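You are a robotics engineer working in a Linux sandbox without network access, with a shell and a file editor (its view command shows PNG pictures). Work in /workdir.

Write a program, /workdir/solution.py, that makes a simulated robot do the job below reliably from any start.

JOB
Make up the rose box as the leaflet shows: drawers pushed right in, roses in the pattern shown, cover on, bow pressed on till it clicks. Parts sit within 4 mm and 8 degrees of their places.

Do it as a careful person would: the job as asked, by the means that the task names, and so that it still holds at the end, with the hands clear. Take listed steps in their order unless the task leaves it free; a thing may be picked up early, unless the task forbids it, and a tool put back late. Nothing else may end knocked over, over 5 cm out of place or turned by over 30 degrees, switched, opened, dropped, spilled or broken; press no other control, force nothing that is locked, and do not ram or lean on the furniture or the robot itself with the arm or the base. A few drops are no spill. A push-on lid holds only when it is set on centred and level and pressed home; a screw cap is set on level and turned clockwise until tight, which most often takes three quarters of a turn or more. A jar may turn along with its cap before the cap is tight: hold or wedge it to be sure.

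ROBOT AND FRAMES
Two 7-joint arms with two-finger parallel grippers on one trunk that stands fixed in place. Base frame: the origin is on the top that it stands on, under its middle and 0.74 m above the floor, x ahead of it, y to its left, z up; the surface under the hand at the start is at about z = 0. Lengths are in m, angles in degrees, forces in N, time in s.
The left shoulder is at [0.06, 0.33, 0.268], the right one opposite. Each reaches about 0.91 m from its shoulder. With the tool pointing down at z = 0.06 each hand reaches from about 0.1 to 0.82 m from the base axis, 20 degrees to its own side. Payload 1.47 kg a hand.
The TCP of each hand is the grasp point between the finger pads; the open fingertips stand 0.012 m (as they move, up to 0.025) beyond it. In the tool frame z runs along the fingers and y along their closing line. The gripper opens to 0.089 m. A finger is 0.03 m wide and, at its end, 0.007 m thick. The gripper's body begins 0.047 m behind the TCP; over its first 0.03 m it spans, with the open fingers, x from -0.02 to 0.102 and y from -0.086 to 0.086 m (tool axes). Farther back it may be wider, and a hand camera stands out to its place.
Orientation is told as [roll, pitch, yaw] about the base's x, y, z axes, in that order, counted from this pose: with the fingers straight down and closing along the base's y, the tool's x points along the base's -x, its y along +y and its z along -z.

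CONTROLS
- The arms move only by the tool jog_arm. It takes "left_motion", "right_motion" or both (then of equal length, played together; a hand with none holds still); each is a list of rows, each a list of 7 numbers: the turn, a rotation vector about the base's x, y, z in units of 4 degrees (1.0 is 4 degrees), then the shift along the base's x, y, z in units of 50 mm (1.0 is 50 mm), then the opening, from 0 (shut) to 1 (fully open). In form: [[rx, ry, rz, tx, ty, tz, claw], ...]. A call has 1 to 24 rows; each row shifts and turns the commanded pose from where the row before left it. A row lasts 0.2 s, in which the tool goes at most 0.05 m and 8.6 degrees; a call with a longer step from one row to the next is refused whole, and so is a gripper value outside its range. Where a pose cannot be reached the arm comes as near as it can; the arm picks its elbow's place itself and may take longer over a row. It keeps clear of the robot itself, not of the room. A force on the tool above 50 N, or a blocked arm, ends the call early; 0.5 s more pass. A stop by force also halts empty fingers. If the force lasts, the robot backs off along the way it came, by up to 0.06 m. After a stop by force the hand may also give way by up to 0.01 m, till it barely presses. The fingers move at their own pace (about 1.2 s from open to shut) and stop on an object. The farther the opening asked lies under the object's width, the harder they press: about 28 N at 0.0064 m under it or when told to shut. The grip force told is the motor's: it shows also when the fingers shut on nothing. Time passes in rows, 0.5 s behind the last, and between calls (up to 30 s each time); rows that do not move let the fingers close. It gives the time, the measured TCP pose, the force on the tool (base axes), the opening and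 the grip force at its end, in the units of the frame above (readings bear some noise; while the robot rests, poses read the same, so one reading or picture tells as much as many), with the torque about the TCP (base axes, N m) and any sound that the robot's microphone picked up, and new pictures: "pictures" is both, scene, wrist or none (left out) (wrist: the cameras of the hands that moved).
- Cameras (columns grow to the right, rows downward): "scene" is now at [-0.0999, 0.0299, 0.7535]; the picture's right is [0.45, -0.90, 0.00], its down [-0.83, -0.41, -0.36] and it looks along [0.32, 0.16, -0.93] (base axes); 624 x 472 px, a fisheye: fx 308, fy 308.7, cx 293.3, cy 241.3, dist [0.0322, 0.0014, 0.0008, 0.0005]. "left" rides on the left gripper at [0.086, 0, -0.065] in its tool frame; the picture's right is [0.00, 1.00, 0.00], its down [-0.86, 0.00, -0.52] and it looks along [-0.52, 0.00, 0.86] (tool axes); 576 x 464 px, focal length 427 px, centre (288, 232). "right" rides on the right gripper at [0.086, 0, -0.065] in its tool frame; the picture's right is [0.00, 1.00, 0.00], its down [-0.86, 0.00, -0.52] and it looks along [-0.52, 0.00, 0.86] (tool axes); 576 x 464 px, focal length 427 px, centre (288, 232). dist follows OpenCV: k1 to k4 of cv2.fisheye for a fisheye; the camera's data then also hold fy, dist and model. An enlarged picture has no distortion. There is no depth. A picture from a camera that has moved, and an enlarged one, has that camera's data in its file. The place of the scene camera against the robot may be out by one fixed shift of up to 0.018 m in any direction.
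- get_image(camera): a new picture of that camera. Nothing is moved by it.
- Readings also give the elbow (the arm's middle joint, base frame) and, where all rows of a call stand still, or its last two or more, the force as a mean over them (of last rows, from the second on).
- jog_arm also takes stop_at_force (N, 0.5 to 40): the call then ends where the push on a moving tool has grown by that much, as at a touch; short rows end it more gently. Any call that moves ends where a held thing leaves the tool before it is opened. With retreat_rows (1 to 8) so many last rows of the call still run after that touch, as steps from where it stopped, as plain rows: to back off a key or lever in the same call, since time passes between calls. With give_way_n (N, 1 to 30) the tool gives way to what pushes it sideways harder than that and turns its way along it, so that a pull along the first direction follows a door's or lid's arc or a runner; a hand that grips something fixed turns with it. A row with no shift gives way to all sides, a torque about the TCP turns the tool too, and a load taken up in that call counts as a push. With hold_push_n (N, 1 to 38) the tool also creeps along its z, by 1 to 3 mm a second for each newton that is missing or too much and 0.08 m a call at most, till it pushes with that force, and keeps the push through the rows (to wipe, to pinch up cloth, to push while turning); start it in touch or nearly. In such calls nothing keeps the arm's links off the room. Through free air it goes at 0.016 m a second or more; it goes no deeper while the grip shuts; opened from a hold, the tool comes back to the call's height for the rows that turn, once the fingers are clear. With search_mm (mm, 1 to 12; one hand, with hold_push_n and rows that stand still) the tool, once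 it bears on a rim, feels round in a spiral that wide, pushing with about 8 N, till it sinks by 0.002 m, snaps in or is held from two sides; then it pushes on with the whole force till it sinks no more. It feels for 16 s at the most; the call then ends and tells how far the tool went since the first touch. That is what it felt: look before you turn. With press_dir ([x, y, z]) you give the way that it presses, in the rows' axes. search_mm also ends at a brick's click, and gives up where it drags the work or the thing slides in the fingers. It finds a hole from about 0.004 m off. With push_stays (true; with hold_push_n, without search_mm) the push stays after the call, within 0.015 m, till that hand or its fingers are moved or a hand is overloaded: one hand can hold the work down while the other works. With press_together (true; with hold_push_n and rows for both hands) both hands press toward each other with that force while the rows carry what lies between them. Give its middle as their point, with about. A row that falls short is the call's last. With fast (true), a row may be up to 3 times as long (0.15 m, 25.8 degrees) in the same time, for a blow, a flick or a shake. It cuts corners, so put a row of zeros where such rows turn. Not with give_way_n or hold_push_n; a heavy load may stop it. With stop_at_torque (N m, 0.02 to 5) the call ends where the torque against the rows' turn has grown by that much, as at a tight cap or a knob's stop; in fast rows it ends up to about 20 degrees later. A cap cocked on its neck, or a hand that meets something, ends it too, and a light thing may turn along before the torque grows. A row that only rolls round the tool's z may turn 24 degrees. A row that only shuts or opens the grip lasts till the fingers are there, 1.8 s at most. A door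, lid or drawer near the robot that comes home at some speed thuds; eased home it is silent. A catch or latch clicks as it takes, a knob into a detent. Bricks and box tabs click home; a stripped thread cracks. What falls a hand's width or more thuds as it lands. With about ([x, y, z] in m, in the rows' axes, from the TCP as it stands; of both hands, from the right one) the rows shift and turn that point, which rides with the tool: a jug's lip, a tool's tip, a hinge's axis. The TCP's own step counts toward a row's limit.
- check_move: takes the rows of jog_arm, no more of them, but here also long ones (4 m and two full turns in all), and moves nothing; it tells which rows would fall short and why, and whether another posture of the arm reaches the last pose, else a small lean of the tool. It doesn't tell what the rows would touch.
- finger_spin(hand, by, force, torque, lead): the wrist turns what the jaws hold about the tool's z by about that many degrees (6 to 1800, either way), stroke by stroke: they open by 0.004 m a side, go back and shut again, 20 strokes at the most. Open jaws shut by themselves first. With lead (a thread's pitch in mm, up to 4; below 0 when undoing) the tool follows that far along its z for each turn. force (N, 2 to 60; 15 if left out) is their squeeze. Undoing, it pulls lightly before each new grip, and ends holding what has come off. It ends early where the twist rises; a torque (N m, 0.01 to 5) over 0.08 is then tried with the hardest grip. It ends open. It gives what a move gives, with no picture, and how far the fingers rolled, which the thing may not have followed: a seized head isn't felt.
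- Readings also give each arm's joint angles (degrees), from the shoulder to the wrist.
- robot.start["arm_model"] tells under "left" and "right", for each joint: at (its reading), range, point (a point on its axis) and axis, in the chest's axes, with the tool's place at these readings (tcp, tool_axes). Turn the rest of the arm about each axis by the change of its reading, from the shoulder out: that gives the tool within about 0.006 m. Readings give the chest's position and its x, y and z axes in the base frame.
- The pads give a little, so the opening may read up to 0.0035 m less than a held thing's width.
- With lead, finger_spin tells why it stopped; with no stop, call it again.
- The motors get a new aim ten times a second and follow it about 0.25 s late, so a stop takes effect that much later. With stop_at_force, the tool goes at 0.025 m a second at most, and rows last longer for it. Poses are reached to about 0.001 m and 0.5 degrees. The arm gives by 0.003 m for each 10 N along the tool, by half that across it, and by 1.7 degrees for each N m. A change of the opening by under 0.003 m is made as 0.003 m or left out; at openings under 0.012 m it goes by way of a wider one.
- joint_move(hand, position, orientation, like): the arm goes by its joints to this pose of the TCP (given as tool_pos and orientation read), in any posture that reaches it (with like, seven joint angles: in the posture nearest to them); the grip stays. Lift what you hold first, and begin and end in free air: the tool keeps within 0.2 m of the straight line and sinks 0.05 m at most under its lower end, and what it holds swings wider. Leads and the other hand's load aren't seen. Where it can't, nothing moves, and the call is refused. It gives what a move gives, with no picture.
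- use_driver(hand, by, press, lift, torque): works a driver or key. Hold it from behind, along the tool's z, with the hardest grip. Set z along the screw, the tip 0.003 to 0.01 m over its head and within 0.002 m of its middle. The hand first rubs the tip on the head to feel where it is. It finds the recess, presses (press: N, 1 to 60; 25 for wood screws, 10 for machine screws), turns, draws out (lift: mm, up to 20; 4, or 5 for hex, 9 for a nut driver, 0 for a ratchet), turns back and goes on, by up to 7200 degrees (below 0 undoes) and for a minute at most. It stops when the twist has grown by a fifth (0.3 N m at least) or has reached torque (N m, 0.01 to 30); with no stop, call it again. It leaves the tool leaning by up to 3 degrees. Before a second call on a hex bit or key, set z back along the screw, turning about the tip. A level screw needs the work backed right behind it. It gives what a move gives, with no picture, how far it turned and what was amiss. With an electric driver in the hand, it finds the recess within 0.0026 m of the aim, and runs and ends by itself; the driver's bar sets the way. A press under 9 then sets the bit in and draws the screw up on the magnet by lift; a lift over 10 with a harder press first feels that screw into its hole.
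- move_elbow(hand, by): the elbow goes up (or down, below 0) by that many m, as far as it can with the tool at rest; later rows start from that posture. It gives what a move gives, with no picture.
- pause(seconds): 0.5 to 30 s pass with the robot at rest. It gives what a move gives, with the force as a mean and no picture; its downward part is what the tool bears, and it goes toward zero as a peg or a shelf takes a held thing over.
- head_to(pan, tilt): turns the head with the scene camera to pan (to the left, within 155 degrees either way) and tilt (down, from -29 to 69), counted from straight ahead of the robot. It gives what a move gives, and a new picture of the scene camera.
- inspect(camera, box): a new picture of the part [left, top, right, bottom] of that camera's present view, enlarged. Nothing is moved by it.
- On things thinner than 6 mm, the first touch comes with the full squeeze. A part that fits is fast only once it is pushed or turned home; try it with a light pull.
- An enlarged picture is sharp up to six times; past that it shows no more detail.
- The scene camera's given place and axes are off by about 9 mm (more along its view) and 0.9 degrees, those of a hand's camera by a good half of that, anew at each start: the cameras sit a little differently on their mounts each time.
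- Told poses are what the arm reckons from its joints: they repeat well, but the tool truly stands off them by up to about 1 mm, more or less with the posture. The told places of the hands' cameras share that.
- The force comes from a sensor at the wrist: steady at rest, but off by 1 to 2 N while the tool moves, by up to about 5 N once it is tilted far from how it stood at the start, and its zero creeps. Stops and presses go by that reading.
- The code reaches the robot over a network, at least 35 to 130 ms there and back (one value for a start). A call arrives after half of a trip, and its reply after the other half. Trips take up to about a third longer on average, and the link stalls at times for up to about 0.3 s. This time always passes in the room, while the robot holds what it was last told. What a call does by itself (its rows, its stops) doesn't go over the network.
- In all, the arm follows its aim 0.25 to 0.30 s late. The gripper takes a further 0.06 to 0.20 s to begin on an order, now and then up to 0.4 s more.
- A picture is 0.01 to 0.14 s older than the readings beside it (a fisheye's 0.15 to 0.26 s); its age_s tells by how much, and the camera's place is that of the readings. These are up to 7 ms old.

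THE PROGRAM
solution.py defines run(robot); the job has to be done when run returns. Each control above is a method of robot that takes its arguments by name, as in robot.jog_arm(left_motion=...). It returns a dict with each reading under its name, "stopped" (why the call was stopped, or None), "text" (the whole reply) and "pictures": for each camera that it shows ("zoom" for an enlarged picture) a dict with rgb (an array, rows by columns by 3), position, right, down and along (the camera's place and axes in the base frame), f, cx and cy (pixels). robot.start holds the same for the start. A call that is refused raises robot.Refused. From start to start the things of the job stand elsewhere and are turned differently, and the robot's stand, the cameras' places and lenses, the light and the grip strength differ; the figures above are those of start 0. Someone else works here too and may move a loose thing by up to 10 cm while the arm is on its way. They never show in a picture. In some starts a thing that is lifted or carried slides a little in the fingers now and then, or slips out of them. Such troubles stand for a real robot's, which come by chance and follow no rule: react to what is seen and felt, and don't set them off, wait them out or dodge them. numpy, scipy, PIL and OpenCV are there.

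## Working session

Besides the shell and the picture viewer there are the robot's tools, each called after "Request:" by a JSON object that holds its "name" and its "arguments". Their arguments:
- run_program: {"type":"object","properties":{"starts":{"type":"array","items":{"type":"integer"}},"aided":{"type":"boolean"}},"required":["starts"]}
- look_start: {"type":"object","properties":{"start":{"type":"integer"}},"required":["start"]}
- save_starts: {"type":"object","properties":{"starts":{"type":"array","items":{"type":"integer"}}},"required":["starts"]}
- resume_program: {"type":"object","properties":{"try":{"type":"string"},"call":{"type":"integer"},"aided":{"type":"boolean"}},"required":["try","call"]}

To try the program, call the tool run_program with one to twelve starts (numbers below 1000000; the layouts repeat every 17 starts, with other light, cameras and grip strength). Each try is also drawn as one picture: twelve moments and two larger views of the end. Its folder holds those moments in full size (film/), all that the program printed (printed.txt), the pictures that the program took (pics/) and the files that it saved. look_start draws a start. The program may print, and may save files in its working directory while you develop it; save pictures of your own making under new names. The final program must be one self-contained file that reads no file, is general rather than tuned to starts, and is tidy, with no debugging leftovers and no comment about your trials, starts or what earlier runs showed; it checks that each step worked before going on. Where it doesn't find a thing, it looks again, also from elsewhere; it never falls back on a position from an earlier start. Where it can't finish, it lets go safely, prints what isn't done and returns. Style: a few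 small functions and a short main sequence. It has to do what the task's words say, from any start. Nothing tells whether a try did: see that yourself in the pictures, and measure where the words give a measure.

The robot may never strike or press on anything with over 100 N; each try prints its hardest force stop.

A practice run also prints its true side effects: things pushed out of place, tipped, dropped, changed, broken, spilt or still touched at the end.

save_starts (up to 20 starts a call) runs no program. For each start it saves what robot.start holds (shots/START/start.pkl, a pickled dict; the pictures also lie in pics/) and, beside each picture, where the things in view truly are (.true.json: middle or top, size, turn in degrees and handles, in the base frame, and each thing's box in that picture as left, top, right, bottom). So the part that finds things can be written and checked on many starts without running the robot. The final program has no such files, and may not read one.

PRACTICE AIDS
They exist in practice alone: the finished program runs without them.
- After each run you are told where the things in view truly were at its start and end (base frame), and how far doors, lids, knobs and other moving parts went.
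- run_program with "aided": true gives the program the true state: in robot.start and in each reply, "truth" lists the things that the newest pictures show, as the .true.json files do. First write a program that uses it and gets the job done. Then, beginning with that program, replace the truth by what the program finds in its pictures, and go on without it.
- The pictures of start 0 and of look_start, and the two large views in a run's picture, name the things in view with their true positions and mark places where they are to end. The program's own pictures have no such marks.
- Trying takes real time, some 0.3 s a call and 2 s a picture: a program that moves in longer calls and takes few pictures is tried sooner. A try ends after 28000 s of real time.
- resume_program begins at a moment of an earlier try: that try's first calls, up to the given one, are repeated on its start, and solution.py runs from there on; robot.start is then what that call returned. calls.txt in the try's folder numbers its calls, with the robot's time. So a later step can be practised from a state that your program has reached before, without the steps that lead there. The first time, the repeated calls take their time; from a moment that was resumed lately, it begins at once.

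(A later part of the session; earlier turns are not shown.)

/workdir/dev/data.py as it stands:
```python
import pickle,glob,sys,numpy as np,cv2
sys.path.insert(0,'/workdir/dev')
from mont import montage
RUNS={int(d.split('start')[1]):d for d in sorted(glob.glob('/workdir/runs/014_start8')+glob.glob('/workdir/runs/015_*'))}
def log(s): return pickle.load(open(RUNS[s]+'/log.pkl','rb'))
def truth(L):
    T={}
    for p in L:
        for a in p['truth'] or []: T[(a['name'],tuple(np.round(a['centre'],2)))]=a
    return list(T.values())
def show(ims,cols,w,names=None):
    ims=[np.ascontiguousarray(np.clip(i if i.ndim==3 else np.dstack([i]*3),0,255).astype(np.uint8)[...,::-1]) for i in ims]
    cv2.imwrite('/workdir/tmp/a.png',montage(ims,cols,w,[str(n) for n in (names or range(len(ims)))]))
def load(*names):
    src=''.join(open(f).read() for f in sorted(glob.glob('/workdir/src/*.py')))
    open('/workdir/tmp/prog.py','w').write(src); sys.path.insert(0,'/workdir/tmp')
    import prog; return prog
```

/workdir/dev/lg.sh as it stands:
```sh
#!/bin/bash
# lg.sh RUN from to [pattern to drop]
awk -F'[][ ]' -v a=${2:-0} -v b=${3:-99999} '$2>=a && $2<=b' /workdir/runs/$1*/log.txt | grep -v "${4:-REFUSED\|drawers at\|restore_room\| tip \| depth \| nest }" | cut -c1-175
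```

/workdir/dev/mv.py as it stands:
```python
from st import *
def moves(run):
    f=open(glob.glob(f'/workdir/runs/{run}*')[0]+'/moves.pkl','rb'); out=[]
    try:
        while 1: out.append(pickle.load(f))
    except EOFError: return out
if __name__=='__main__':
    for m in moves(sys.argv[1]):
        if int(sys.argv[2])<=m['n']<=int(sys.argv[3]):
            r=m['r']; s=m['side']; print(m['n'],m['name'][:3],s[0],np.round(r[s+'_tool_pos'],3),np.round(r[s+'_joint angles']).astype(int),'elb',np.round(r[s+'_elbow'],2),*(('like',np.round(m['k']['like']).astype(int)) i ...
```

```bash
cd /workdir && cat src/90_main* && cat src/60_room*
```

```text
# ---------------------------------------------------------------- the job

def fit(arm, seats):
    """Fits the part that an arm holds into one of the seats; tells if the arm could get there."""
    for seat in seats_for(arm.held, seats):
        move = begin(seat_moves(arm, arm.held, seat))
        if move:
            FITTERS[arm.held.kind](arm, seat, move.poses[-1][1])
            return True
    return False


def fetch(bench, seats):
    """Takes a part for one of the seats, the most awkward first, or else moves one to a better place."""
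    table = bench.table
    parts = [thing for thing in table.things if seats_for(thing, seats)]
    loose = [part for part in parts if table.floor(part.pos) != RACK_Z]
    awkward = [part for part in loose if part.tilt > 10
               and all(other.tilt > 10 or norm(other.pos - part.pos) > 0.14 for other in loose)]
    parts.sort(key=lambda part: norm(part.pos - table.box.pos))
    parts.sort(key=lambda part: (part not in awkward, part not in loose, part.tilt > 10))
    if not parts:
        raise Trouble(f"no {NAMES[SEATS[seats[0]][0]]} is to be seen")
    for part in parts:
        plan = good_plan(plans(bench.free_arms, part, seats_for(part, seats), seat_moves))
        if plan and plan.cost > 7 and set_aside(bench, part, worst=plan.cost + 0.5):
            return
        if plan:
            _say('plan', _err(part), plan.arm.side, plan.goal, round(plan.cost, 1), round(lean(plan.held.axes * -1)))
            if part.kind in ("drawer", "cover"):
                look_at_box(table, [plan.arm])
            if part.kind == "cover" and table.box.open_seats(range(COVER)):
                raise Trouble("a rose has left its hole")
            if take(plan) and not fit(plan.arm, [plan.goal]):
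                unload(plan.arm)
            return
    if len(bench.free_arms) == 1:
        unload(bench.free_arms[0].other)
    elif not any(best_seat_move(bench.arms, seat, parts) for seat in seats):
        raise Trouble("a seat in the box is out of reach")
    elif not any(set_aside(bench, part) for part in parts):
        work_free(bench, parts[0])


def complete(bench, seats):
    """Fills the seats of one stage."""
    for _ in range(2 * len(bench.table.box.open_seats(seats)) + 4):
        for seat in list(bench.table.box.ajar):
            push_drawer(bench.table, bench.free_arms, seat)
        empty = bench.table.box.open_seats(seats)
        if not empty:
            return
        holding = [arm for arm in bench.arms if arm.held]
        if not any(fit(arm, empty) for arm in holding):
            for arm in holding:
                if seats_for(arm.held, empty) or not bench.table.reserved:
                    unload(arm)
            fetch(bench, empty)
    raise Trouble("a part does not go to its seat")


def assemble(bench):
    if not bench.free_arms:
        unload(min(bench.arms, key=lambda arm: (arm.held.kind == "cover", arm.held.is_rose)))
    survey(bench)
    if lanes(bench.table.box):
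        make_room(bench)
    complete(bench, STAGES["drawers"])
    restore_room(bench)
    for seats in STAGES.values():
        complete(bench, seats)


def back_off(bench):
    for arm in bench.arms:
        arm.rise(0.2)
        if not arm.held:
            arm.set_gap(FULL_GAP)


def empty_hands(bench):
    back_off(bench)
    for arm in bench.arms:
        if arm.held:
            unload(arm)


def let_go(bench):
    """Lowers what the hands hold till it touches something, and lets go of it there."""
    for arm in bench.arms:
        if arm.held:
            arm.feel(at_height(arm.pos, 0.02))
            arm.release(GRIPS[arm.held.kind].wide)


def leave(bench):
    """Puts down what the hands still hold, and takes them out of the way."""
    for step in (empty_hands, empty_hands, let_go, back_off, Bench.rest):
        try:
            step(bench)
        except (Trouble, bench.robot.Refused) as trouble:
            print(f"While leaving: {trouble}.")


def run(robot):
    bench, setbacks = Bench(robot), Counter()
    while len(bench.filled) < len(SEATS) and setbacks[len(bench.filled)] < 12:
        try:
            back_off(bench)
            assemble(bench)
        except (Trouble, robot.Refused) as trouble:
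            print(f"Looking again: {trouble}.")
            setbacks[len(bench.filled)] += 1
            bench.table.failed += [bench.table.move] if bench.table.move else []
    leave(bench)
    undone = [name for name, seats in STAGES.items() if not bench.filled.issuperset(seats)]
    print(f"Not done: {', '.join(undone)}." if undone else "The rose box is made up.")


# ---------------------------------------------------------------- room for the drawers

def lanes(box):
    """The room that the drawers need in front of the empty slots."""
    return [Thing("lane", box.place([SEATS[seat][1][0], -BOX_HALF[1] - 0.064, 0]), box.axes)
            for seat in box.open_seats(STAGES["drawers"])]


def drag_moves(arms, box, shift):
    """Moves that set open fingers on the foam, clear of the roses, and slide the box along the table."""
    top = box.place([0, 0, FOAM_Z + finger_reach(FULL_GAP)])
    roses = [solid for part in box.contents() if part.is_rose for solid in part.solids()]
    return [Move(arm, [(place, axes) for place in (top + 0.09 * UP, top, top + shift)])
            for arm, axes in product(arms, tool_axes(box.yaw + np.arange(0, 360, 30)))
            if clearance(placed(hand_balls(FULL_GAP), top, axes), roses).min() > 0.005]


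def drag_box(table, arms, goal):
    """Slides the box to a place."""
    for _ in range(3):
        box = look_at_box(table, arms)
        shift = goal - box.pos
        move = norm(shift) > 0.008 and begin(drag_moves(arms, box, shift), [box])
        if not move:
            return
        arm, (top, axes) = move.arm, move.poses[1]
        arm.set_gap(FULL_GAP)
        arm.go(top + 0.02 * UP, axes)
        if not arm.feel(top - 0.008 * UP) or arm.pos[2] > top[2] + 0.008:
            raise Trouble("the fingers miss the top of the box")
        arm.jog(rows=4, hold_push_n=10)
        arm.jog(arm.pos + shift * (1 + 0.004 / norm(shift)), step=0.006, hold_push_n=10)
        for thing in [box] + table.riders():
            table.update(thing, thing.moved(shift))
        arm.go(at_height(arm.pos, top[2] + 0.09))


def clearings(table):
    """Shifts of the box, each with a cost and with the loose things that are then in the way; the cheapest first."""
    box, shifts = table.box, lattice((0.18, 0.18), 0.015)
    front = placed(np.vstack([lane.balls() for lane in lanes(box)]), shifts, np.eye(3))
    body = placed(box.balls()[::2], shifts[:, None] * np.linspace(0.25, 1, 4)[:, None], np.eye(3))
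    body, moved = body.reshape(len(shifts), -1, 4), norm(shifts) > 0.001
    costs = 12 * norm(shifts) + moved * (1 + 100 * (0.02 - clearance(body, STAND).min(1)).clip(0))
    loose = [thing for thing in table.things if thing.kind in NAMES and table.floor(thing.pos) != RACK_Z]
    for balls, counts in ((front, True), (body, moved)):
        costs += np.where(counts & (table.free_room(balls, loose + [box]) < 0.002), np.inf, 0)
    blocks = np.zeros((len(shifts), len(loose)), bool)
    for i, thing in enumerate(loose):
        fingers = [Block(thing.place(GRIPS["drawer"].point), (0.05, 0.01, 0.03), thing.axes)] * (thing.kind == "drawer")
        near = clearance(box.balls(), thing.solids() + fingers).min()
        blocks[:, i] = moved & (clearance(body, thing.solids() + fingers).min(1) < min(0.015, near))
        blocks[:, i] |= (thing.kind != "drawer") & (clearance(front, thing.solids()).min(1) < 0.012)
        costs += blocks[:, i] * {"cover": 3.0, "drawer": 1.5, "bow": 1.5}.get(thing.kind, 2.0)
    for i in np.argsort(costs)[:np.isfinite(costs).sum()]:
        yield costs[i], shifts[i], [thing for thing, blocking in zip(loose, blocks[i]) if blocking]


def best_seat_move(arms, seat, ignore=()):
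    """The best move to a seat, however its part lies in the hand."""
    moves = [replace(move, cost=cost) for (cost, held), arm in product(holds(Thing(SEATS[seat][0], MIDDLE)), arms)
             for move in seat_moves(arm, held, seat)]
    return best_move(moves, ignore)


def drawer_cost(arm, shift, blockers):
    """What it costs an arm to fit the drawers once the box is shifted and some things are out of the way."""
    table, box = arm.table, arm.table.box
    drawers, moves = table.all("drawer"), []
    if norm(shift) > 0.001:
        moves.append(best_move(drag_moves([arm], box, shift), blockers + [box]))
    with table.supposing(box.moved(shift)):
        for seat in box.open_seats(STAGES["drawers"]):
            moves.append(all(moves) and best_seat_move([arm], seat, blockers + drawers))
    far = sum(norm((drawer.pos - SHOULDER[arm.side])[:2]) > 0.72 for drawer in drawers)
    return sum(move.cost - 1 for move in moves) + 4 * far if all(moves) else np.inf


def choose_room(bench):
    """The cheapest shift of the box for the drawers to go in, the things in the way, and the arm for the work."""
    best, tried = None, []
    bench.table.reserved = []
    for cost, shift, blockers in clearings(bench.table):
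        if len(tried) > 30 or (best and best[0] < cost + 1):
            break
        if all(norm(shift - other) > 0.025 for other in tried):
            tried.append(shift)
            for arm in bench.free_arms:
                total = cost + drawer_cost(arm, shift, blockers)
                best = (total, shift, blockers, arm) if total < (best[0] if best else np.inf) else best
    if not best:
        raise Trouble("there is no room for the drawers to go in")
    _say('room', round(best[0], 1), best[1].round(3), _fmt(best[2]), best[3].side, len(tried))
    return best[1:]


def clear_away(bench, thing, helper):
    """Sets a thing aside, or has the helping arm hold it up; tells if there was a way to."""
    lifting = not helper.held and good_plan(plans([helper], thing, [thing], put_moves))
    if not (lifting and thing.is_rose) and set_aside(bench, thing, onward=False):
        return True
    if lifting:
        take(lifting)
    return bool(lifting)


def make_room(bench):
    """Takes things out of the way and shifts the box, so that the drawers can go in."""
    table = bench.table
    (shift, blockers, worker), box = choose_room(bench), table.box
    table.box_place = box.pos if table.box_place is None else table.box_place
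    table.reserved = [box.moved(share * shift) for share in (0, 0.5, 1)] + lanes(box.moved(shift))
    for _ in range(len(blockers) + 2):
        blockers = [thing for thing in table.all(*NAMES) if any(norm(thing.pos - old.pos) < 0.015 for old in blockers)]
        blockers.sort(key=lambda thing: thing.kind not in ("drawer", "bow"))
        if blockers and not any(clear_away(bench, thing, worker.other) for thing in blockers):
            work_free(bench, blockers[0])
    if norm(shift) > 0.001:
        drag_box(table, [worker], box.pos + shift)


def work_free(bench, thing):
    """Slides the box away from a thing that can't be taken, or pushes the thing; all has to be looked at anew then."""
    table, box, arms = bench.table, bench.table.box, bench.free_arms
    table.reserved = []
    beside = lanes(box) and clearance(thing.balls(), box.solids()).min() < 0.05
    for shift in sorted(lattice((0.06, 0.06), 0.02), key=norm)[1:] if beside else ():
        with table.supposing(box.moved(shift)) as shifted:
            helps = table.free_room(shifted.balls(), [shifted]) > 0.002 and can_take(arms, thing, [thing])
        if helps:
            drag_box(table, arms, shifted.pos + 0.005 * unit(shift))
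            break
    else:
        nudge(table, arms, thing)
    raise Trouble(f"a {NAMES[thing.kind]} had to be worked free")


def holes_in_reach(bench, box):
    """Whether roses can be brought to the empty corner holes of a box, even with all the others in."""
    riders = bench.table.riders()
    for seat in box.open_seats((0, 3, 8, 11)):
        with bench.table.supposing(replace(box, filled=set(range(len(HOLES))) - {seat})):
            move = best_seat_move(bench.arms, seat, riders)
        if not move or move.cost > 7:
            return False
    return True


def restore_room(bench):
    """Slides the box back to where it stood, or as near to there as it can go with its holes in reach."""
    table, box = bench.table, bench.table.box
    back = (box.pos if table.box_place is None else table.box_place) - box.pos
    table.reserved, table.box_place = [], None
    if norm(back) < 0.025 and holes_in_reach(bench, box):
        return
    shifts = sorted(back + lattice((0.2, 0.2), 0.0125), key=lambda shift: norm(shift - back))
    shifts = islice((shift for shift in shifts if table.can_slide(box, shift)), 30)
    shift = next((shift for shift in shifts if holes_in_reach(bench, box.moved(shift))), np.zeros(3))
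    _say('restore', back.round(3), shift.round(3))
    if norm(shift) > 0.01:
        table.reserved = [box.moved(share * shift) for share in (0.5, 1)]
        if not best_move(drag_moves(bench.free_arms, box, shift), [box]):
            empty_hands(bench)
        drag_box(table, bench.free_arms, box.pos + shift)
        table.reserved = []
```

```bash
cd /workdir && cat src/20_arm* && cat src/17_table*
```

```text
# ---------------------------------------------------------------- arms

@dataclass(eq=False)
class Move:
    """A way to do a step: the arm travels to the first pose and jogs through the others."""
    arm: "Arm"
    poses: list
    cost: float = 0.0
    gap: float = FULL_GAP
    held: Thing = None  # what the hand holds, in its tool axes
    lift: float = 0.0  # by which the arm goes up from the last pose, if it doesn't go back the way it came
    postures: np.ndarray = None


def hand_with(gap, held):
    return np.r_[hand_balls(gap), held.balls()] if held else hand_balls(gap)


def closeness(move, solids):
    """A cost for bringing the hand, and what it holds on the way to the last pose, near to things."""
    hands = [hand_with(move.gap, move.held)] * max(len(move.poses) - 1, 1) + [hand_balls(move.gap)]
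    balls = np.concatenate([placed(hand, *pose) for hand, pose in zip(hands, move.poses)])
    gaps = np.min([clearance(balls, solids), clearance(balls, COLUMNS) - 0.014, balls[:, 2] - balls[:, 3] + 0.003], 0)
    cost = 25 * (0.008 - gaps).clip(0).sum() + 300 * (-gaps).clip(0).sum()
    cost += min(5.0, 60 * (0.005 - move.arm.table.clutter_gaps(balls)).clip(0).sum())
    return cost if gaps.min() > -0.003 else np.inf


def likeness(move, other):
    """Whether two moves end in much the same pose of the same arm."""
    (pos, axes), (other_pos, other_axes) = move.poses[-1], other.poses[-1]
    return move.arm is other.arm and norm(pos - other_pos) < 0.02 and abs(axes - other_axes).max() < 0.4


def ranked(moves, ignore=()):
    """Those of the moves that can be made, the cheapest first in closeness to things and in posture."""
    moves = [move for move in moves if all(norm(pos - SHOULDER[move.arm.side]) < 0.88 for pos, _ in move.poses)]
    solids = moves[0].arm.table.solids(ignore) if moves else []
    for move in moves:
        move.cost += closeness(move, solids) + 0.1 * (1 - move.arm.axes[:, 0] @ move.poses[0][1][:, 0])
        move.cost += 2.5 * sum(likeness(move, failed) for failed in move.arm.table.failed)
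    waiting, ready = sorted((move for move in moves if move.cost < WORST_COST), key=lambda move: move.cost), []
    while waiting or ready:
        if waiting and not (ready and ready[0].cost < waiting[0].cost + 0.6):
            move = waiting.pop(0)
            move.cost += move.arm.choose_postures(move, solids)
            ready = sorted(ready + [move] * int(move.cost < WORST_COST), key=lambda move: move.cost)
        else:
            yield ready.pop(0)


def best_move(moves, ignore=()):
    return next(ranked(moves, ignore), None)


class Arm:
    """One arm with its hand and its camera."""

    def __init__(self, side, robot, readings, table):
        self.side, self.robot, self.readings, self.table = side, robot, readings, table
        self.other = None
        self.asked_gap, self.held = FULL_GAP, None
        self.home, self.resting = None, False
        self.clicked = False  # whether a click was heard in a move of this arm
        self.camera = Camera()

    pos = property(lambda self: np.array(self.readings[self.side + "_tool_pos"]))
    axes = property(lambda self: turn("xyz", *self.readings[self.side + "_orientation"]) @ tool_axes(0))
    joints = property(lambda self: np.array(self.readings[self.side + "_joint angles"]))
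    gap = property(lambda self: self.readings[self.side + "_finger_gap"])
    load = property(lambda self: self.held.carried(self.pos, self.axes))

    def call(self, control, **arguments):
        """Uses a control; tells why it was stopped, if it was."""
        self.readings.update(getattr(self.robot, control)(**arguments))
        self.resting = False
        self.clicked |= any(sound in self.readings["text"].partition("heard")[2] for sound in ("snap", "click"))
        for arm in (self, self.other):
            if arm.held and arm.gap < arm.asked_gap + 0.0018:
                kind, arm.held = arm.held.kind, None
                raise Trouble(f"the {arm.side} hand has lost hold of the {NAMES[kind]}")
        return self.readings["stopped"]

    def nears_wall(self, pos, axes):
        """Whether the elbow, which the robot places itself in a jog, would drift against a wall."""
        links = arm_balls(self.side, follow(self.side, self.joints, pos, axes))
        gaps = clearance(links[:, 3:], self.table.walls).min(1)
        return gaps.min() < min(gaps[0] - 0.002, 0)

    def jog(self, pos=None, axes=None, step=0.03, rows=1, **options):
        """Goes straight to a pose; tells why it was stopped, if it was."""
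        pos, axes = self.pos if pos is None else pos, self.axes if axes is None else axes
        if self.nears_wall(pos, axes):
            raise Trouble(f"the {self.side} elbow would come too near to a wall")
        shift, spin = pos - self.pos, Rotation.from_matrix(axes @ self.axes.T).as_rotvec(degrees=True)
        count = int(np.ceil(max(rows, norm(shift) / step, norm(spin) / 6)))
        row = [float(v) for v in (*spin / count / 4, *shift / count / 0.05, self.asked_gap / FULL_GAP)]
        for done in range(0, count, 24):
            stopped = self.call("jog_arm", **{self.side + "_motion": [row] * min(24, count - done)}, **options)
            if stopped:
                return stopped
        return None

    def go(self, pos, axes=None, step=0.03):
        """Goes a short way to a pose through free air; by the joints, where the elbow has to be kept off a wall."""
        axes = self.axes if axes is None else axes
        if self.nears_wall(pos, axes):
            choices = inverse(self.side, pos, axes)
            choices = choices[clearance(arm_balls(self.side, choices)[:, 3:], self.table.walls).min(1) > 0]
            if len(choices) and self.swing(choices[norm(choices - self.joints).argmin()], pos, axes):
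                return
        for _ in range(2):
            stopped = self.jog(pos, axes, step)
            if norm(self.pos - pos) < 0.004:
                return
            if stopped and "left the tool" not in stopped:
                break
        raise Trouble(f"the {self.side} arm was held up")

    def feel(self, pos, axes=None, force=3.0, step=0.005, expected=0.008):
        """Goes slowly toward a pose; tells whether it touched something.

        Farther from the pose than a touch is expected, it takes two stops at one place to count as one.
        """
        for attempt in range(4):
            before = self.pos
            if not self.jog(pos, axes, step, stop_at_force=force):
                return False
            if "blocked" in self.readings["stopped"]:
                raise Trouble(f"the {self.side} arm was held up")
            if norm(self.pos - pos) < expected or attempt and norm(self.pos - before) < 0.003:
                break
        return True

    def set_gap(self, gap):
        """Asks the fingers for a gap and gives the one that they reach."""
        if abs(gap - self.asked_gap) > 1e-4:
            self.asked_gap = gap
            self.jog()
        return self.gap

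    def lowest(self):
        """The height of the fingers' lowest point."""
        balls = placed(hand_balls(self.gap), self.pos, self.axes)
        return (balls[:, 2] - balls[:, 3]).min()

    def release(self, gap):
        thing, self.held = self.load, None
        self.set_gap(gap)
        return thing

    def hide_in(self, view):
        """Marks the arm and what it holds as not seen."""
        own = view.camera is self.camera
        model = hand_balls(self.gap)
        hand = placed(model, self.pos, self.axes)
        chain = np.r_[arm_balls(self.side, self.joints)[0], hand[[4, 3, 0]]]
        for link in range(3 if own else len(chain) - 1):
            view.hide(chain[link:link + 2])
        for side in (-1, 1):
            view.hide(hand[(side * model[:, 1] > 0) & (model[:, 0] < 0.05) & (model[:, 2] > -0.06)])
        if self.held and not (own and (self.held.is_rose or self.held.kind == "cover")):
            view.hide(self.load.balls() + [0, 0, 0, 0.004])

    def view(self):
        view = View(self.camera, self.robot.get_image(camera=self.side)["pictures"][self.side])
        hide_robot(view, (self, self.other))
        return view

    def balls(self, joints):
        hand = placed(hand_with(self.gap, self.held), *forward(self.side, joints)[2:])
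        return np.r_[arm_balls(self.side, joints)[0], hand[0], [[*SHOULDER[self.side], 0.075]]]

    def link_gaps(self, joints, solids, other_joints):
        """For rows of joint angles: the least room between the links and the room or the robot."""
        links = arm_balls(self.side, joints)
        hand = hand_balls(FULL_GAP)
        hand = placed(hand[hand[:, 3] > 0.014], *forward(self.side, joints)[2:])
        return np.min([clearance(links[:, 3:], solids).min(1), (links[:, 3:, 2] - links[:, 3:, 3]).min(1) - 0.03,
                       ball_gaps(np.concatenate([links, hand], 1), self.other.balls(other_joints)) - 0.03,
                       ball_gaps(hand, links[:, :4]) - 0.008, ball_gaps(links[:, -1:], links[:, :3]) + 0.02,
                       ball_gaps(hand, links[:, 6:8]) - 0.012, clearance(hand, [BEHIND]).min(1),
                       clearance(links[:, 3:], MAST).min(1) - 0.018], axis=0)

    def posture_cost(self, joints, solids):
        gaps = self.link_gaps(joints, solids, self.other.home.postures[0] if self.other.home else self.other.joints)
        limit = np.minimum(joints - JOINT_RANGE[0], JOINT_RANGE[1] - joints).min(1)
        elbow = forward(self.side, joints)[0]
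        return (np.where(gaps < 0, np.inf, 25 * (0.04 - gaps).clip(0)) + 0.12 * (15 - limit).clip(0)
                + 4 * (0.57 - elbow[:, 2]) + 0.004 * abs(joints[:, [2, 4]]).sum(1) + 0.04 * (55 - joints[:, 3]).clip(0)
                + 0.04 * (-45 - joints[:, 1]).clip(0))

    def choose_postures(self, move, solids):
        """Ranks the postures to begin a move in, and gives the cost of the best.

        In a jog the robot picks the posture itself, taken here as the nearest one. Where that one is not clear,
        another can be had at a cost, except on the way to the last pose.
        """
        stops, (pos, axes) = [], move.poses[-1]
        for pose in [(pos + move.lift * UP, axes)] * bool(move.lift) + move.poses[::-1]:
            choices = inverse(self.side, *pose)
            if not len(choices):
                return np.inf
            stops.insert(0, (choices, self.posture_cost(choices, solids)))
        first, cost = joints, _ = stops[0]
        for number, (choices, costs) in enumerate(stops[1:] + ([] if move.lift else stops[-2::-1]), 2):
            steps = norm(joints[:, None] - choices[None])
            costs = costs + 0.03 * (steps - 60).clip(0) + 2 * (steps > steps.min(1, keepdims=True))
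            picks = (steps + 1000 * (np.isinf(costs) & (number != len(move.poses)))).argmin(1)
            cost, joints = np.maximum(cost, costs[np.arange(len(picks)), picks]), choices[picks]
        cost = cost + 0.001 * abs(first - self.joints).sum(1)
        order = np.argsort(cost)
        move.postures = first[order[cost[order] < cost.min() + 1]][:18:3]
        return cost.min()

    def margins(self, joints):
        """For rows of joint angles: by how much the hand and the links keep more than their distance from things."""
        solids, poses = self.table.solids(), forward(self.side, joints)[2:]
        hand = placed(hand_with(self.gap, self.held), *poses)
        load = placed(self.held.balls() if self.held else np.zeros((1, 4)), *poses)
        return np.array([clearance(hand, solids).min(1) - 0.02, self.table.clutter_gaps(hand).min(1) - 0.01,
                         hand[..., 2].min(1) - 0.155, self.link_gaps(joints, solids, self.other.joints) - 0.01,
                         ball_gaps(load, arm_balls(self.side, joints)[:, :4]) - 0.04,
                         ball_gaps(load, self.other.balls(self.other.joints)) - 0.04])

    def way_is_clear(self, start, end):
        """Whether a move by the joints stays near the straight line, and no nearer to things than at its ends."""
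        def keeps_distance(joints):
            margins = self.margins(joints)
            return (margins.min(1) > margins[:, [0, -1]].min(1).clip(None, 0) - 0.004).all()

        joints = np.linspace(start, end, 17)
        _, _, pos, axes = forward(self.side, joints)
        off_line = norm(pos[:, None] - np.linspace(pos[0], pos[-1], 17)).min(1).max()
        if off_line > 0.18 or pos[:, 2].min() < pos[[0, -1], 2].min() - 0.04 or not keeps_distance(joints):
            return False
        ups = unit(np.linspace(axes[0, 2], axes[-1, 2], 17))  # with a load, the robot tilts the tool evenly instead
        rocking = norm(axes[:, 2] - ups).max()
        if not self.held or rocking < 0.02:
            return True
        return rocking < 0.25 and keeps_distance([follow(self.side, posture, place, frame @ turning(up, frame[2]))[-1]
                                                  for posture, place, frame, up in zip(joints, pos, axes, ups)])

    def swing(self, joints, pos, axes):
        """A move by the joints; tells whether the robot made it, and in that posture."""
        orientation = Rotation.from_matrix(axes @ tool_axes(0)).as_euler("xyz", degrees=True)
        try:
            stopped = self.call("joint_move", hand=self.side, position=pos.tolist(),
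                                orientation=orientation.tolist(), like=joints.tolist())
        except self.robot.Refused:
            return False
        if stopped:
            if "force" in stopped:
                self.table.struck.append(Block(self.pos - 0.1 * self.axes[:, 2], (0, 0, 0), radius=0.05))
            raise Trouble(f"the {self.side} arm was held up")
        return norm(np.subtract(*forward(self.side, [joints, self.joints])[0])) < 0.04

    def vias(self, goal):
        """Postures that may lead round things: above here and above the goal, high ones, and some in between."""
        vias, ends = [], np.array([self.joints, goal])
        for joints, pos, axes in zip(ends, *forward(self.side, ends)[2:]):
            for frame in [axes] + [tool_axes(heading(-axes[:, 0]))] * bool(self.held):
                above = inverse(self.side, pos + 0.1 * UP, frame)
                vias += list(above[np.argsort(norm(above - joints))[:1]])
        turns = [heading(pos - SHOULDER[self.side]) * JOINT_SIGN[self.side][0] for pos in forward(self.side, ends)[2]]
        for (lean, bend), base, roll in product(((-15, 110), (5, 75)), (np.mean(turns), *turns, 0), ends[:, 6]):
            vias.append([base, lean, 0, bend, 0, 180 - lean - bend, roll])
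        between = np.linspace(*ends, 60) + np.random.default_rng(0).normal([0, -5, 0, -15, 0, 15, 0], 18, (60, 7))
        vias = np.vstack([vias, between[between[:, 1] > min(-45, *ends[:, 1])].clip(*JOINT_RANGE)])
        return vias[(self.margins(vias).T >= self.margins(ends).min(1).clip(None, 0)).all(1)]

    def route(self, goals, barred):
        """The postures along a short and clear way to one of the goals, none of them barred; empty if there is none."""
        nodes = np.vstack([self.joints, goals, self.vias(goals[0])])
        lengths = norm((nodes[:, None] - nodes[None]) * [1, 1, 1, 1, 1, 1, 0.4]) + 40
        ahead = np.r_[0, 3 * np.arange(len(goals)), lengths[len(goals) + 1:, 1:len(goals) + 1].min(1)]
        done = {i for i, node in enumerate(nodes) if i and any(abs(node - posture).max() < 3 for posture in barred)}
        queue, checks = [(0.0, [0])], 0
        while queue and checks < 500:
            cost, way = heappop(queue)
            last = way[-1]
            if last in done:
                continue
            checks += 1
            if last == 0 or self.way_is_clear(*nodes[way[-2:]]):
                if 0 < last <= len(goals):
                    return list(nodes[way[1:]])
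                done.add(last)
                for node in set(range(len(nodes))) - done:
                    heappush(queue, (cost - ahead[last] + lengths[last, node] + ahead[node], way + [node]))
        return []

    def travel(self, move):
        """Takes the arm through free air to the first pose of a move; tells whether it got there."""
        barred = []
        while len(barred) < 4:
            way = self.route(move.postures, barred)
            poses = [[part[0] for part in forward(self.side, via)[2:]] for via in way[:-1]] + move.poses[:1]
            refused = next((joints for joints, pose in zip(way, poses) if not self.swing(joints, *pose)), None)
            if refused is None:
                return bool(way)
            barred.append(refused)
        return False

    def rise(self, height):
        if self.pos[2] < height - 0.002:
            above = at_height(self.pos, height)
            if self.nears_wall(above, self.axes):
                return self.go(above)
            self.jog(above, step=0.01, stop_at_force=15)

    def choose_home(self):
        """Picks a place to rest: high, to the arm's own side and away from the box."""
        outward = -JOINT_SIGN[self.side][0]
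        options = []
        for angle, spin in product(range(-15, 91, 15), (45, 90)):
            pos = at_height(SHOULDER[self.side], 0.41) + turn("Z", outward * angle) @ [0.41, 0, 0]
            near = max(0, 0.6 - norm(pos[:2] - self.table.box.pos[:2])) if self.table.box else 0
            cost = 8 * near + abs(angle - (0 if self.side == "left" else 30)) / 60
            options.append(Move(self, [(pos, tool_axes(outward * (angle + spin)))], cost, self.gap, self.held))
        self.home, self.resting = best_move(options) or self.home, False

    def rest(self):
        if not self.resting and not self.travel(self.home):
            raise Trouble(f"the {self.side} arm finds no way to its rest")
        self.resting = True


def hide_robot(view, arms):
    for arm in arms:
        arm.hide_in(view)
    for solid in MAST:
        view.hide(solid.corners())


def begin(moves, ignore=()):
    """Takes an arm to the first pose of the best move that it finds a way to; gives that move, or None."""
    for move in islice(ranked(moves, ignore), 4):
        move.arm.other.rest()
        move.arm.table.move = move
        if move.arm.travel(move):
            return move
        move.arm.table.failed.append(move)
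    return None


def aimed(axes, target, distance, slant=CAMERA_TILT):
    """The tool's pose in which its camera sees the target, at that slant to the fingers."""
    return target - axes @ (CAMERA_PLACE + distance * turn("Y", -slant)[:, 2]), axes


def look_moves(arms, target, distance, elevations=(88, 72, 59), yaws=range(0, 360, 30)):
    """Moves that point a free hand's camera at a target, clear of the other things and of the row of leaflets."""
    table = arms[0].table
    row = Block(table.all("leaflet")[0].pos + SHEET @ [0.148, 0, 0], (0.152, 2, 0.003), SHEET)
    for elevation, yaw in product(elevations, yaws):
        pose = aimed(tool_axes(yaw, elevation - 90 + CAMERA_TILT), target, distance)
        hand = placed(hand_balls(FULL_GAP), *pose)
        if clearance(hand, [row]).min() > 0.025 and table.clutter_gaps(hand).min() > 0:
            yield from (Move(arm, [pose], 0.03 * abs(elevation - elevations[0]) + 0.3 * arm.resting)
                        for arm in arms if not arm.held)


def look(moves):
    """The picture from the best of some moves, or None if none can be made."""
    move = begin(moves)
    if move:
        move.arm.set_gap(FULL_GAP)
    return move and move.arm.view()


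# ---------------------------------------------------------------- the table

def wall(way, room):
    return Block((2 + room) * np.array(way), (2, 2, 2))


class Table:
    """What is known of the table: the job's things, the walls, and where anything else stands."""
    CELL = 0.005

    def __init__(self):
        self.things = []
        self.walls = [wall((1, 0, 0), 0.68), wall((0, 1, 0), LEAST_ROOM), wall((0, -1, 0), 2)]  # until they are seen
        self.struck = []  # places where a hand has met something unseen
        self.reserved = []  # room that has to stay free, as things
        self.box_place = None  # where the box stood before the drawers went in
        self.move, self.failed = None, []  # the move that was begun last, and those that did not work out
        self.grid = square(np.array([0.38, 0.22, 0]), 164, self.CELL)[72:258]
        self.eye = UP  # of the scene camera
        self.known, self.clutter = np.zeros((2, *self.grid.shape[:2]), bool)
        self.to_clutter = self.to_unknown = np.ones(self.known.shape)

    box = property(lambda self: next(iter(self.all("box")), None))

    def all(self, *kinds):
        return [thing for thing in self.things if thing.kind in kinds]

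    def update(self, old, new):
        self.things[self.things.index(old)] = new
        return new

    @contextmanager
    def supposing(self, box):
        """Lets plans be made as if the box were another."""
        known = self.box
        yield self.update(known, box)
        self.update(box, known)

    def solids(self, ignore=()):
        things = [solid for thing in self.things if thing not in ignore for solid in thing.solids()]
        return STAND + self.walls + self.struck + things

    def floor(self, point):
        """The height of what a thing at this place would lie on."""
        tops = [0.0]
        for thing in self.all("box", "rack", "cover"):
            half = BODIES[thing.kind][0][1]
            if (abs(thing.local(point)[:2]) < np.add(half[:2], 0.005)).all():
                tops.append(thing.pos[2] + half[2])
        return max(tops)

    def riders(self):
        """The parts that lie loose on the box."""
        return [thing for thing in self.all(*NAMES) if self.floor(thing.pos) == FOAM_Z]

    def find_walls(self, view, margin):
        """A wall stands where the table's colour gives way to the wall's for good, behind or to a side."""
        view, xs, ys = view.without(self.things, 0.02), self.grid[:, 0, 0], self.grid[0, :, 1]
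        behind = np.array([view.sample("wall", self.grid), view.sample("seen", self.grid)])
        left = behind[:, (xs > -0.02) & (xs < 0.72)].transpose(0, 2, 1)
        sides = (behind, xs, (1, 0, 0)), (left, ys, (0, 1, 0)), (left[:, ::-1], -ys[::-1], (0, -1, 0))
        for i, ((colour, seen), places, way) in enumerate(sides):
            shown = ndimage.minimum_filter1d(seen, 12, axis=0) > 0.9
            rises = ndimage.correlate1d(colour, np.repeat([-1, 1], 6) / 6, axis=0) * shown
            share = ndimage.uniform_filter1d(((colour * seen).sum(1) + 1) / (seen.sum(1) + 1), 5)
            lasts = np.r_[np.minimum.accumulate(share[::-1])[::-1][6:], np.ones(6)] > 0.35
            rise = rises.sum(1) / (shown.sum(1) + 10) * (places > (0.62 if way[0] else 0.42)) * lasts
            if rise.max() > 0.25:
                self.walls[i] = wall(way, max(places[rise.argmax()] - margin, LEAST_ROOM))

    def map_clutter(self, views, keep=True):
        """Notes what the scene view and further ones show besides the job's things, where that is not yet known."""
        known, clutter, self.eye = self.known.copy(), self.clutter.copy(), views[0].eye
        to_walls = clearance(np.insert(self.grid, 3, 0.02, -1), self.walls)
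        for view in (view.without(self.things, 0.014) for view in views):
            fresh = (view.sample("seen", self.grid) > 0.99) & ~known
            marks = (view.sample("other", self.grid) > 0.5) & (to_walls > 0)
            marks |= (view.sample("wall", self.grid) < 0.3) & (to_walls < -0.08)
            clutter |= ndimage.binary_opening(ndimage.binary_closing(marks & fresh, np.ones((3, 3))), np.ones((3, 3)))
            known |= fresh | (to_walls < 0)
        for thing in self.things:
            known |= clearance(np.insert(self.grid + thing.pos[2] * UP, 3, 0.018, -1), thing.solids()) < 0
        unknown = ndimage.binary_opening(~known, np.ones((5, 5))) | (self.grid[..., 0] < -0.03)
        joined = cv2.morphologyEx(np.uint8(clutter), cv2.MORPH_CLOSE, np.ones((19, 9))) > 0
        self.to_clutter = ndimage.distance_transform_edt(~joined) * self.CELL
        self.to_unknown = ndimage.distance_transform_edt(~unknown) * self.CELL
        if keep:
            self.known, self.clutter = known, clutter

    def room(self, balls, distances):
        cells = np.moveaxis((balls[..., :2] - self.grid[0, 0, :2]) / self.CELL, -1, 0)
        return ndimage.map_coordinates(distances, cells, order=1, mode="nearest") - balls[..., 3]

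    def clutter_gaps(self, balls):
        """How far balls are from the other things, which may be as tall as the table that they hide lets them be."""
        low, behind = (balls[..., 2] - balls[..., 3]).clip(0, 0.3), balls.copy()
        behind[..., :3] += (balls[..., :3] - self.eye) * (low / (self.eye[2] - low))[..., None]
        return np.max([self.room(balls, self.to_clutter), self.room(behind, self.to_clutter) - 0.01, low - 0.28], 0)

    def free_room(self, balls, ignore=(), berth=0.0):
        """How much bare table there is round each of some rows of balls; what wasn't seen counts in part.

        The other things are taken to be wider by a berth, as their pale parts don't show against the table.
        """
        solids = self.solids(ignore) + [solid for thing in self.reserved for solid in thing.solids()]
        return np.min([clearance(balls, solids), self.room(balls, self.to_clutter) - berth,
                       (self.room(balls, self.to_unknown) + 0.01).clip(0.005)], axis=(0, -1))

    def can_slide(self, thing, shift):
        """Whether a thing can be pushed along without running into anything."""
        way = placed(thing.balls(), shift * np.linspace(0, 1, 7)[:, None], np.eye(3))
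        gaps = clearance(way, self.solids([thing])).min(1)
        return gaps.min() > min(gaps[0], 0.003) - 0.003 and self.free_room(way[-1], [thing]) > -0.002
```

```bash
cd /workdir/dev && bash lg.sh 047_start110 50 80 | cut -c1-220 | head -70; cat why.py | head -60
```

```text
[56 90s] surveyed walls [0.71, 0.85, 2.0] missing {} real 94s
[56 90s] == make_room real 94 cpu 14
[56 90s] room 5.5 [0. 0. 0.] [cover(0.242,0.102,0.000 y-6 s0.50)<-0.2,-0.0 -1.2>] left 3
[56 90s] set aside cover(0.242,0.102,0.000 y-6 s0.50)<-0.2,-0.0 -1.2> left [0.61 0.03 0.  ] 2.0 180
[60 126s] hover cover(0.242,0.102,0.000 y-6 s0.39)<0.1,-0.0 -1.0> [ 0.0007 -0.0004  0.    ] 0.82
[73 149s] TROUBLE there is no room to put the cover down | unload:1679 < set_aside:1665 < clear_away:2077 < <genexpr>:2093
from st import *
def explain(move,ignore):
    t=move.arm.table; solids=t.solids(ignore)
    if not all(P.norm(pos - P.SHOULDER[move.arm.side]) < 0.88 for pos,_ in move.poses): return np.inf,'far'
    c=P.closeness(move,solids)
    if c+move.cost>=P.WORST_COST:
        hands=[P.hand_with(move.gap, move.held)] * max(len(move.poses) - 1, 1) + [P.hand_balls(move.gap)]
        balls=np.concatenate([P.placed(h,*p) for h,p in zip(hands,move.poses)])
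        obs={'table':(balls[:,2]-balls[:,3]+0.003).min(),'wall':P.clearance(balls,t.walls).min(),'stand':P.clearance(balls,P.STAND).min()}
        for th in t.things:
            if th not in ignore: obs[th.kind]=min(obs.get(th.kind,1),P.clearance(balls,th.solids()).min())
        k=min(obs,key=obs.get); return np.inf,(k if obs[k]<0.003 else 'clutter')
    for i,p in enumerate(move.poses):
        q=P.inverse(move.arm.side,*p)
        if not len(q): return np.inf,f'ik{i}'
        if not np.isfinite(move.arm.posture_cost(q,solids).min()):
            return np.inf,f'links{i}'+('W' if np.isfinite(move.arm.posture_cost(q,[s for s in solids if s not in t.walls]).min()) else '')
    pc=move.arm.choose_postures(move,solids)
    return move.cost+c+pc,('ok' if move.cost+c+pc<P.WORST_COST else 'drift' if not np.isfinite(pc) else 'dear')
from collections import Counter
def summary(moves,ignore):
    r=[explain(m,ignore) for m in moves]
    return (round(min(x[0] for x in r),1),dict(Counter(x[1] for x in r))) if r else None
def why(b,th,seats=None):
    seats=seats or P.seats_for(th,b.table.box.open_seats(range(16)))[:1]
    for arm in b.arms:
        for c,held in P.holds(th):
            tk=summary(P.take_moves(arm,held,th),[th])
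            st_=summary([m for s in seats for m in P.seat_moves(arm,held,s)],[th]) if tk else None
            if tk and (np.isfinite(tk[0]) or '-v' in sys.argv and st_): print(arm.side[0],round(np.degrees(np.arctan2(held.axes[0,2],-held.axes[2,2]))),'take',float(tk[0]),tk[1],'seat',st_ and float(st_[0]))
if __name__=='__main__':
    run,n=sys.argv[1].split(':'); b=last_state(run,int(n)); xy=np.array(eval(sys.argv[2]))
    th=min(b.table.things,key=lambda t:P.norm(t.pos[:2]-xy)); print(th.kind,th.pos.round(3),round(th.tilt),round(P.heading(th.axes[:,2 if th.is_rose else 0])))
    why(b,th)
```

```bash
cd /workdir/dev && python3 mv.py 047_start110 56 76 | cut -c1-230; ls ../runs/047_start110 | head -30; cat st.py | head -80
```

```text
57 joi l [0.311 0.094 0.243] [  7 -30  31 138  16  69  22] elb [-0.05  0.31  0.54] like [  6 -30  32 138  17  69  22] 
59 jog l [0.242 0.102 0.122] [ 15 -32  39 160  26  50  25] elb [-0.07  0.33  0.54] [0.2 0.4 0.3] 0.0889 
61 jog l [0.242 0.102 0.121] [ 15 -32  39 160  26  50  25] elb [-0.07  0.33  0.54] [0.2 0.5 0.3] 0.04 
62 jog l [0.242 0.102 0.082] [ 13 -24  42 162  26  39  26] elb [-0.03  0.31  0.55] [-0.1  0.3  0. ] 0.04 
63 jog l [0.242 0.102 0.082] [ 13 -24  42 162  26  39  26] elb [-0.03  0.31  0.55] [-0.3  0.4  0. ] 0.014 
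64 jog l [0.242 0.102 0.153] [ 16 -36  35 157  24  57  25] elb [-0.08  0.34  0.53] [ 0.2  0.1 -2.6] 0.014 
65 jog l [0.242 0.102 0.193] [ 15 -40  33 152  23  65  25] elb [-0.1   0.34  0.52] [ 0.4  0.  -2.4] 0.014 
66 joi l [0.242 0.102 0.292] [ 15 -42  26 138  18  82  26] elb [-0.1   0.35  0.52] like [ 15 -43  27 138  18  82  26] 
67 joi l [0.45  0.026 0.274] [ 30   5  13 103 -12  74   7] elb [0.12 0.28 0.56] like [ 35   5   8 104 -11  74   7] 
68 joi l [0.61  0.03  0.192] [ 13  34  22  77 -13  71 -54] elb [0.26 0.26 0.48] like [ 12  35  23  77 -14  71 -54] 
69 jog l [0.609 0.03  0.185] [ 13  34  22  79 -13  69 -54] elb [0.26 0.26 0.48] [ 0.1  0.7 -2.5] 0.014 STOP
70 jog l [0.609 0.03  0.181] [ 13  35  22  79 -13  69 -54] elb [0.26 0.26 0.48] [ 0.3  0.2 -2.7] 0.014 STOP
71 jog l [0.609 0.03  0.176] [ 13  35  22  80 -14  68 -54] elb [0.26 0.26 0.48] [ 0.1  0.1 -2.4] 0.014 STOP
72 jog l [0.609 0.03  0.172] [ 13  35  22  80 -13  67 -54] elb [0.26 0.27 0.48] [ 0.1 -0.3 -2.4] 0.014 STOP
73 jog l [0.612 0.03  0.193] [ 13  35  22  76 -13  71 -54] elb [0.26 0.26 0.48] [ 0.   0.1 -2.1] 0.014 
74 jog l [0.612 0.03  0.2  ] [ 13  35  22  76 -12  72 -54] elb [0.26 0.26 0.48] [ 0.   0.2 -2.4] 0.014 
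75 joi l [0.55  0.002 0.361] [ 16  27  32  62 -22  94 -31] elb [0.22 0.25 0.51] like [ 16  27  33  63 -22  94 -31] 
76 joi l [0.537 0.331 0.444] [ -2   5   2  75   0 100 -54] elb [0.14 0.33 0.56] like [  0   5   0  75   0 100 -54] 
calls.txt
film
film.png
log.txt
moves.pkl
pics
printed.txt
shots.txt
solution.py
state_0_survey.pkl
state_112_fetch.pkl
state_146_fetch.pkl
state_160_survey.pkl
state_180_make_room.pkl
state_180_surveyed.pkl
state_212_fetch.pkl
state_233_fetch.pkl
state_255_fetch.pkl
state_263_survey.pkl
state_280_make_room.pkl
state_280_surveyed.pkl
state_293_fetch.pkl
state_313_fetch.pkl
state_327_fetch.pkl
state_349_fetch.pkl
state_56_make_room.pkl
state_56_surveyed.pkl
state_74_survey.pkl
state_99_make_room.pkl
state_99_surveyed.pkl
import sys,pickle,json,glob,numpy as np,cv2
sys.path.insert(0,'/workdir/dev')
from data import load,show
P=load()
P._say=print; P._fmt=lambda l:[t.kind for t in l]; P._err=lambda t:t.kind
def state(f):
    b=pickle.load(open(f,'rb'))
    for k,v in dict(struck=[],move=None,failed=[],box_place=b.__dict__.get("box_place")).items(): b.table.__dict__.setdefault(k,v)
    t=b.table
    for a in b.arms: a.__dict__.setdefault('clicked',False)
    while len(t.walls)<3: t.walls.append(P.wall(((1,0,0),(0,1,0),(0,-1,0))[len(t.walls)],2))
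    if t.grid.shape[0]>200:
        for k in('grid','known','clutter','to_clutter','to_unknown'): setattr(t,k,getattr(t,k)[72:258].copy())
        t.eye=np.array([-0.1,0.03,0.75])
    for t in b.table.things+b.table.reserved+[a.held for a in b.arms if a.held]: t.__dict__.setdefault('ajar',{})
    return b
def plot(b,extra=(),scale=1):
    t=b.table; g=t.grid
    im=np.full(g.shape,255,np.uint8); im[~t.known]=(190,190,190); im[t.clutter]=(0,0,0)
    col={'box':(0,150,0),'drawer':(255,0,255),'cover':(0,150,255),'bow':(220,200,0),'rack':(140,80,0),'red':(255,0,0),'white':(100,200,200),'purple':(120,0,200),'leaflet':(255,150,150),'lane':(0,255,0)}
    for w in t.walls+P.STAND: im[w.distance(g+[0,0,0.02])<0]=(120,120,120)
    for th in list(t.things)+list(extra):
        for z in (0.01,0.05,0.1)[:3 if th.kind=='leaflet' else 2]:
            im[P.clearance(np.insert(g+[0,0,z],3,0.003,-1),th.solids())<0]=col[th.kind]
    return im[3:168][::-1,::-1]
def pic(path):
    d=json.load(open(path[:-4]+'.json')); d['rgb']=cv2.imread(path)[...,::-1].copy(); return d
import re
def rundir(run): return glob.glob(f'/workdir/runs/{run}*')[0]
def official(run,n):
    """number in calls.txt of harness call n"""
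    return n-sum(int(m.group(1))<=n for m in re.finditer(r'\[(\d+) \d+s\] REFUSED',open(rundir(run)+'/log.txt').read()))
def pictures(run):
    """{harness call: file}"""
    d=rundir(run); log=open(d+'/log.txt').read()
    ref={int(m.group(1)) for m in re.finditer(r'\[(\d+) \d+s\] REFUSED',log)}
    fs=[f for f in sorted(glob.glob(d+'/pics/*.png'),key=lambda f:int(f.split('/')[-1].split('_')[0])) if not f.split('/')[-1].startswith('000')]
    if glob.glob(d+'/shots.txt'): return dict(zip(map(int,open(d+'/shots.txt').read().split()),fs[-len(open(d+'/shots.txt').read().split()):]))
    out={}; n=0
    for l in open(d+'/calls.txt').read().strip().split('\n'):
        n+=1
        while n in ref: n+=1
        if l.split()[-1] in('get_image','inspect','head_to'): out[n]=fs[len(out)]
    return out
def last_state(run,n):
    fs=[f for f in glob.glob(rundir(run)+'/state_*.pkl') if int(f.split('state_')[1].split('_')[0])<=n]
    return state(max(fs,key=lambda f:(int(f.split('state_')[1].split('_')[0]),'fetch' in f,'surveyed' in f)))
def moves(run):
    f=open(rundir(run)+'/moves.pkl','rb'); out=[]
    try:
        while 1: out.append(pickle.load(f))
    except EOFError: return out
def view_at(run,n):
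    """bench state and masked view of the newest picture at harness call n"""
    ps=pictures(run); k=max(k for k in ps if k<=n); b=last_state(run,k)
    for m in moves(run):
        if m['n']<=k: b.arms[0].readings.update(m['r'])
    arm=[a for a in b.arms if a.side in ps[k]][0]; v=P.View(arm.camera,pic(ps[k])); P.hide_robot(v,b.arms); return b,arm,v
def overlay(v,things,im=None):
    im=v.picture['rgb'].copy() if im is None else im
    for t in things:
        for ch,pts in t.parts(): cv2.polylines(im,[v.outline(pts)],True,(0,255,0),1)
    return im
if __name__=='__main__':
    bs=[state(f) for f in sys.argv[1:]]
    show([plot(b) for b in bs],min(len(bs),2),600,[f.split('/')[1] for f in sys.argv[1:]])
```

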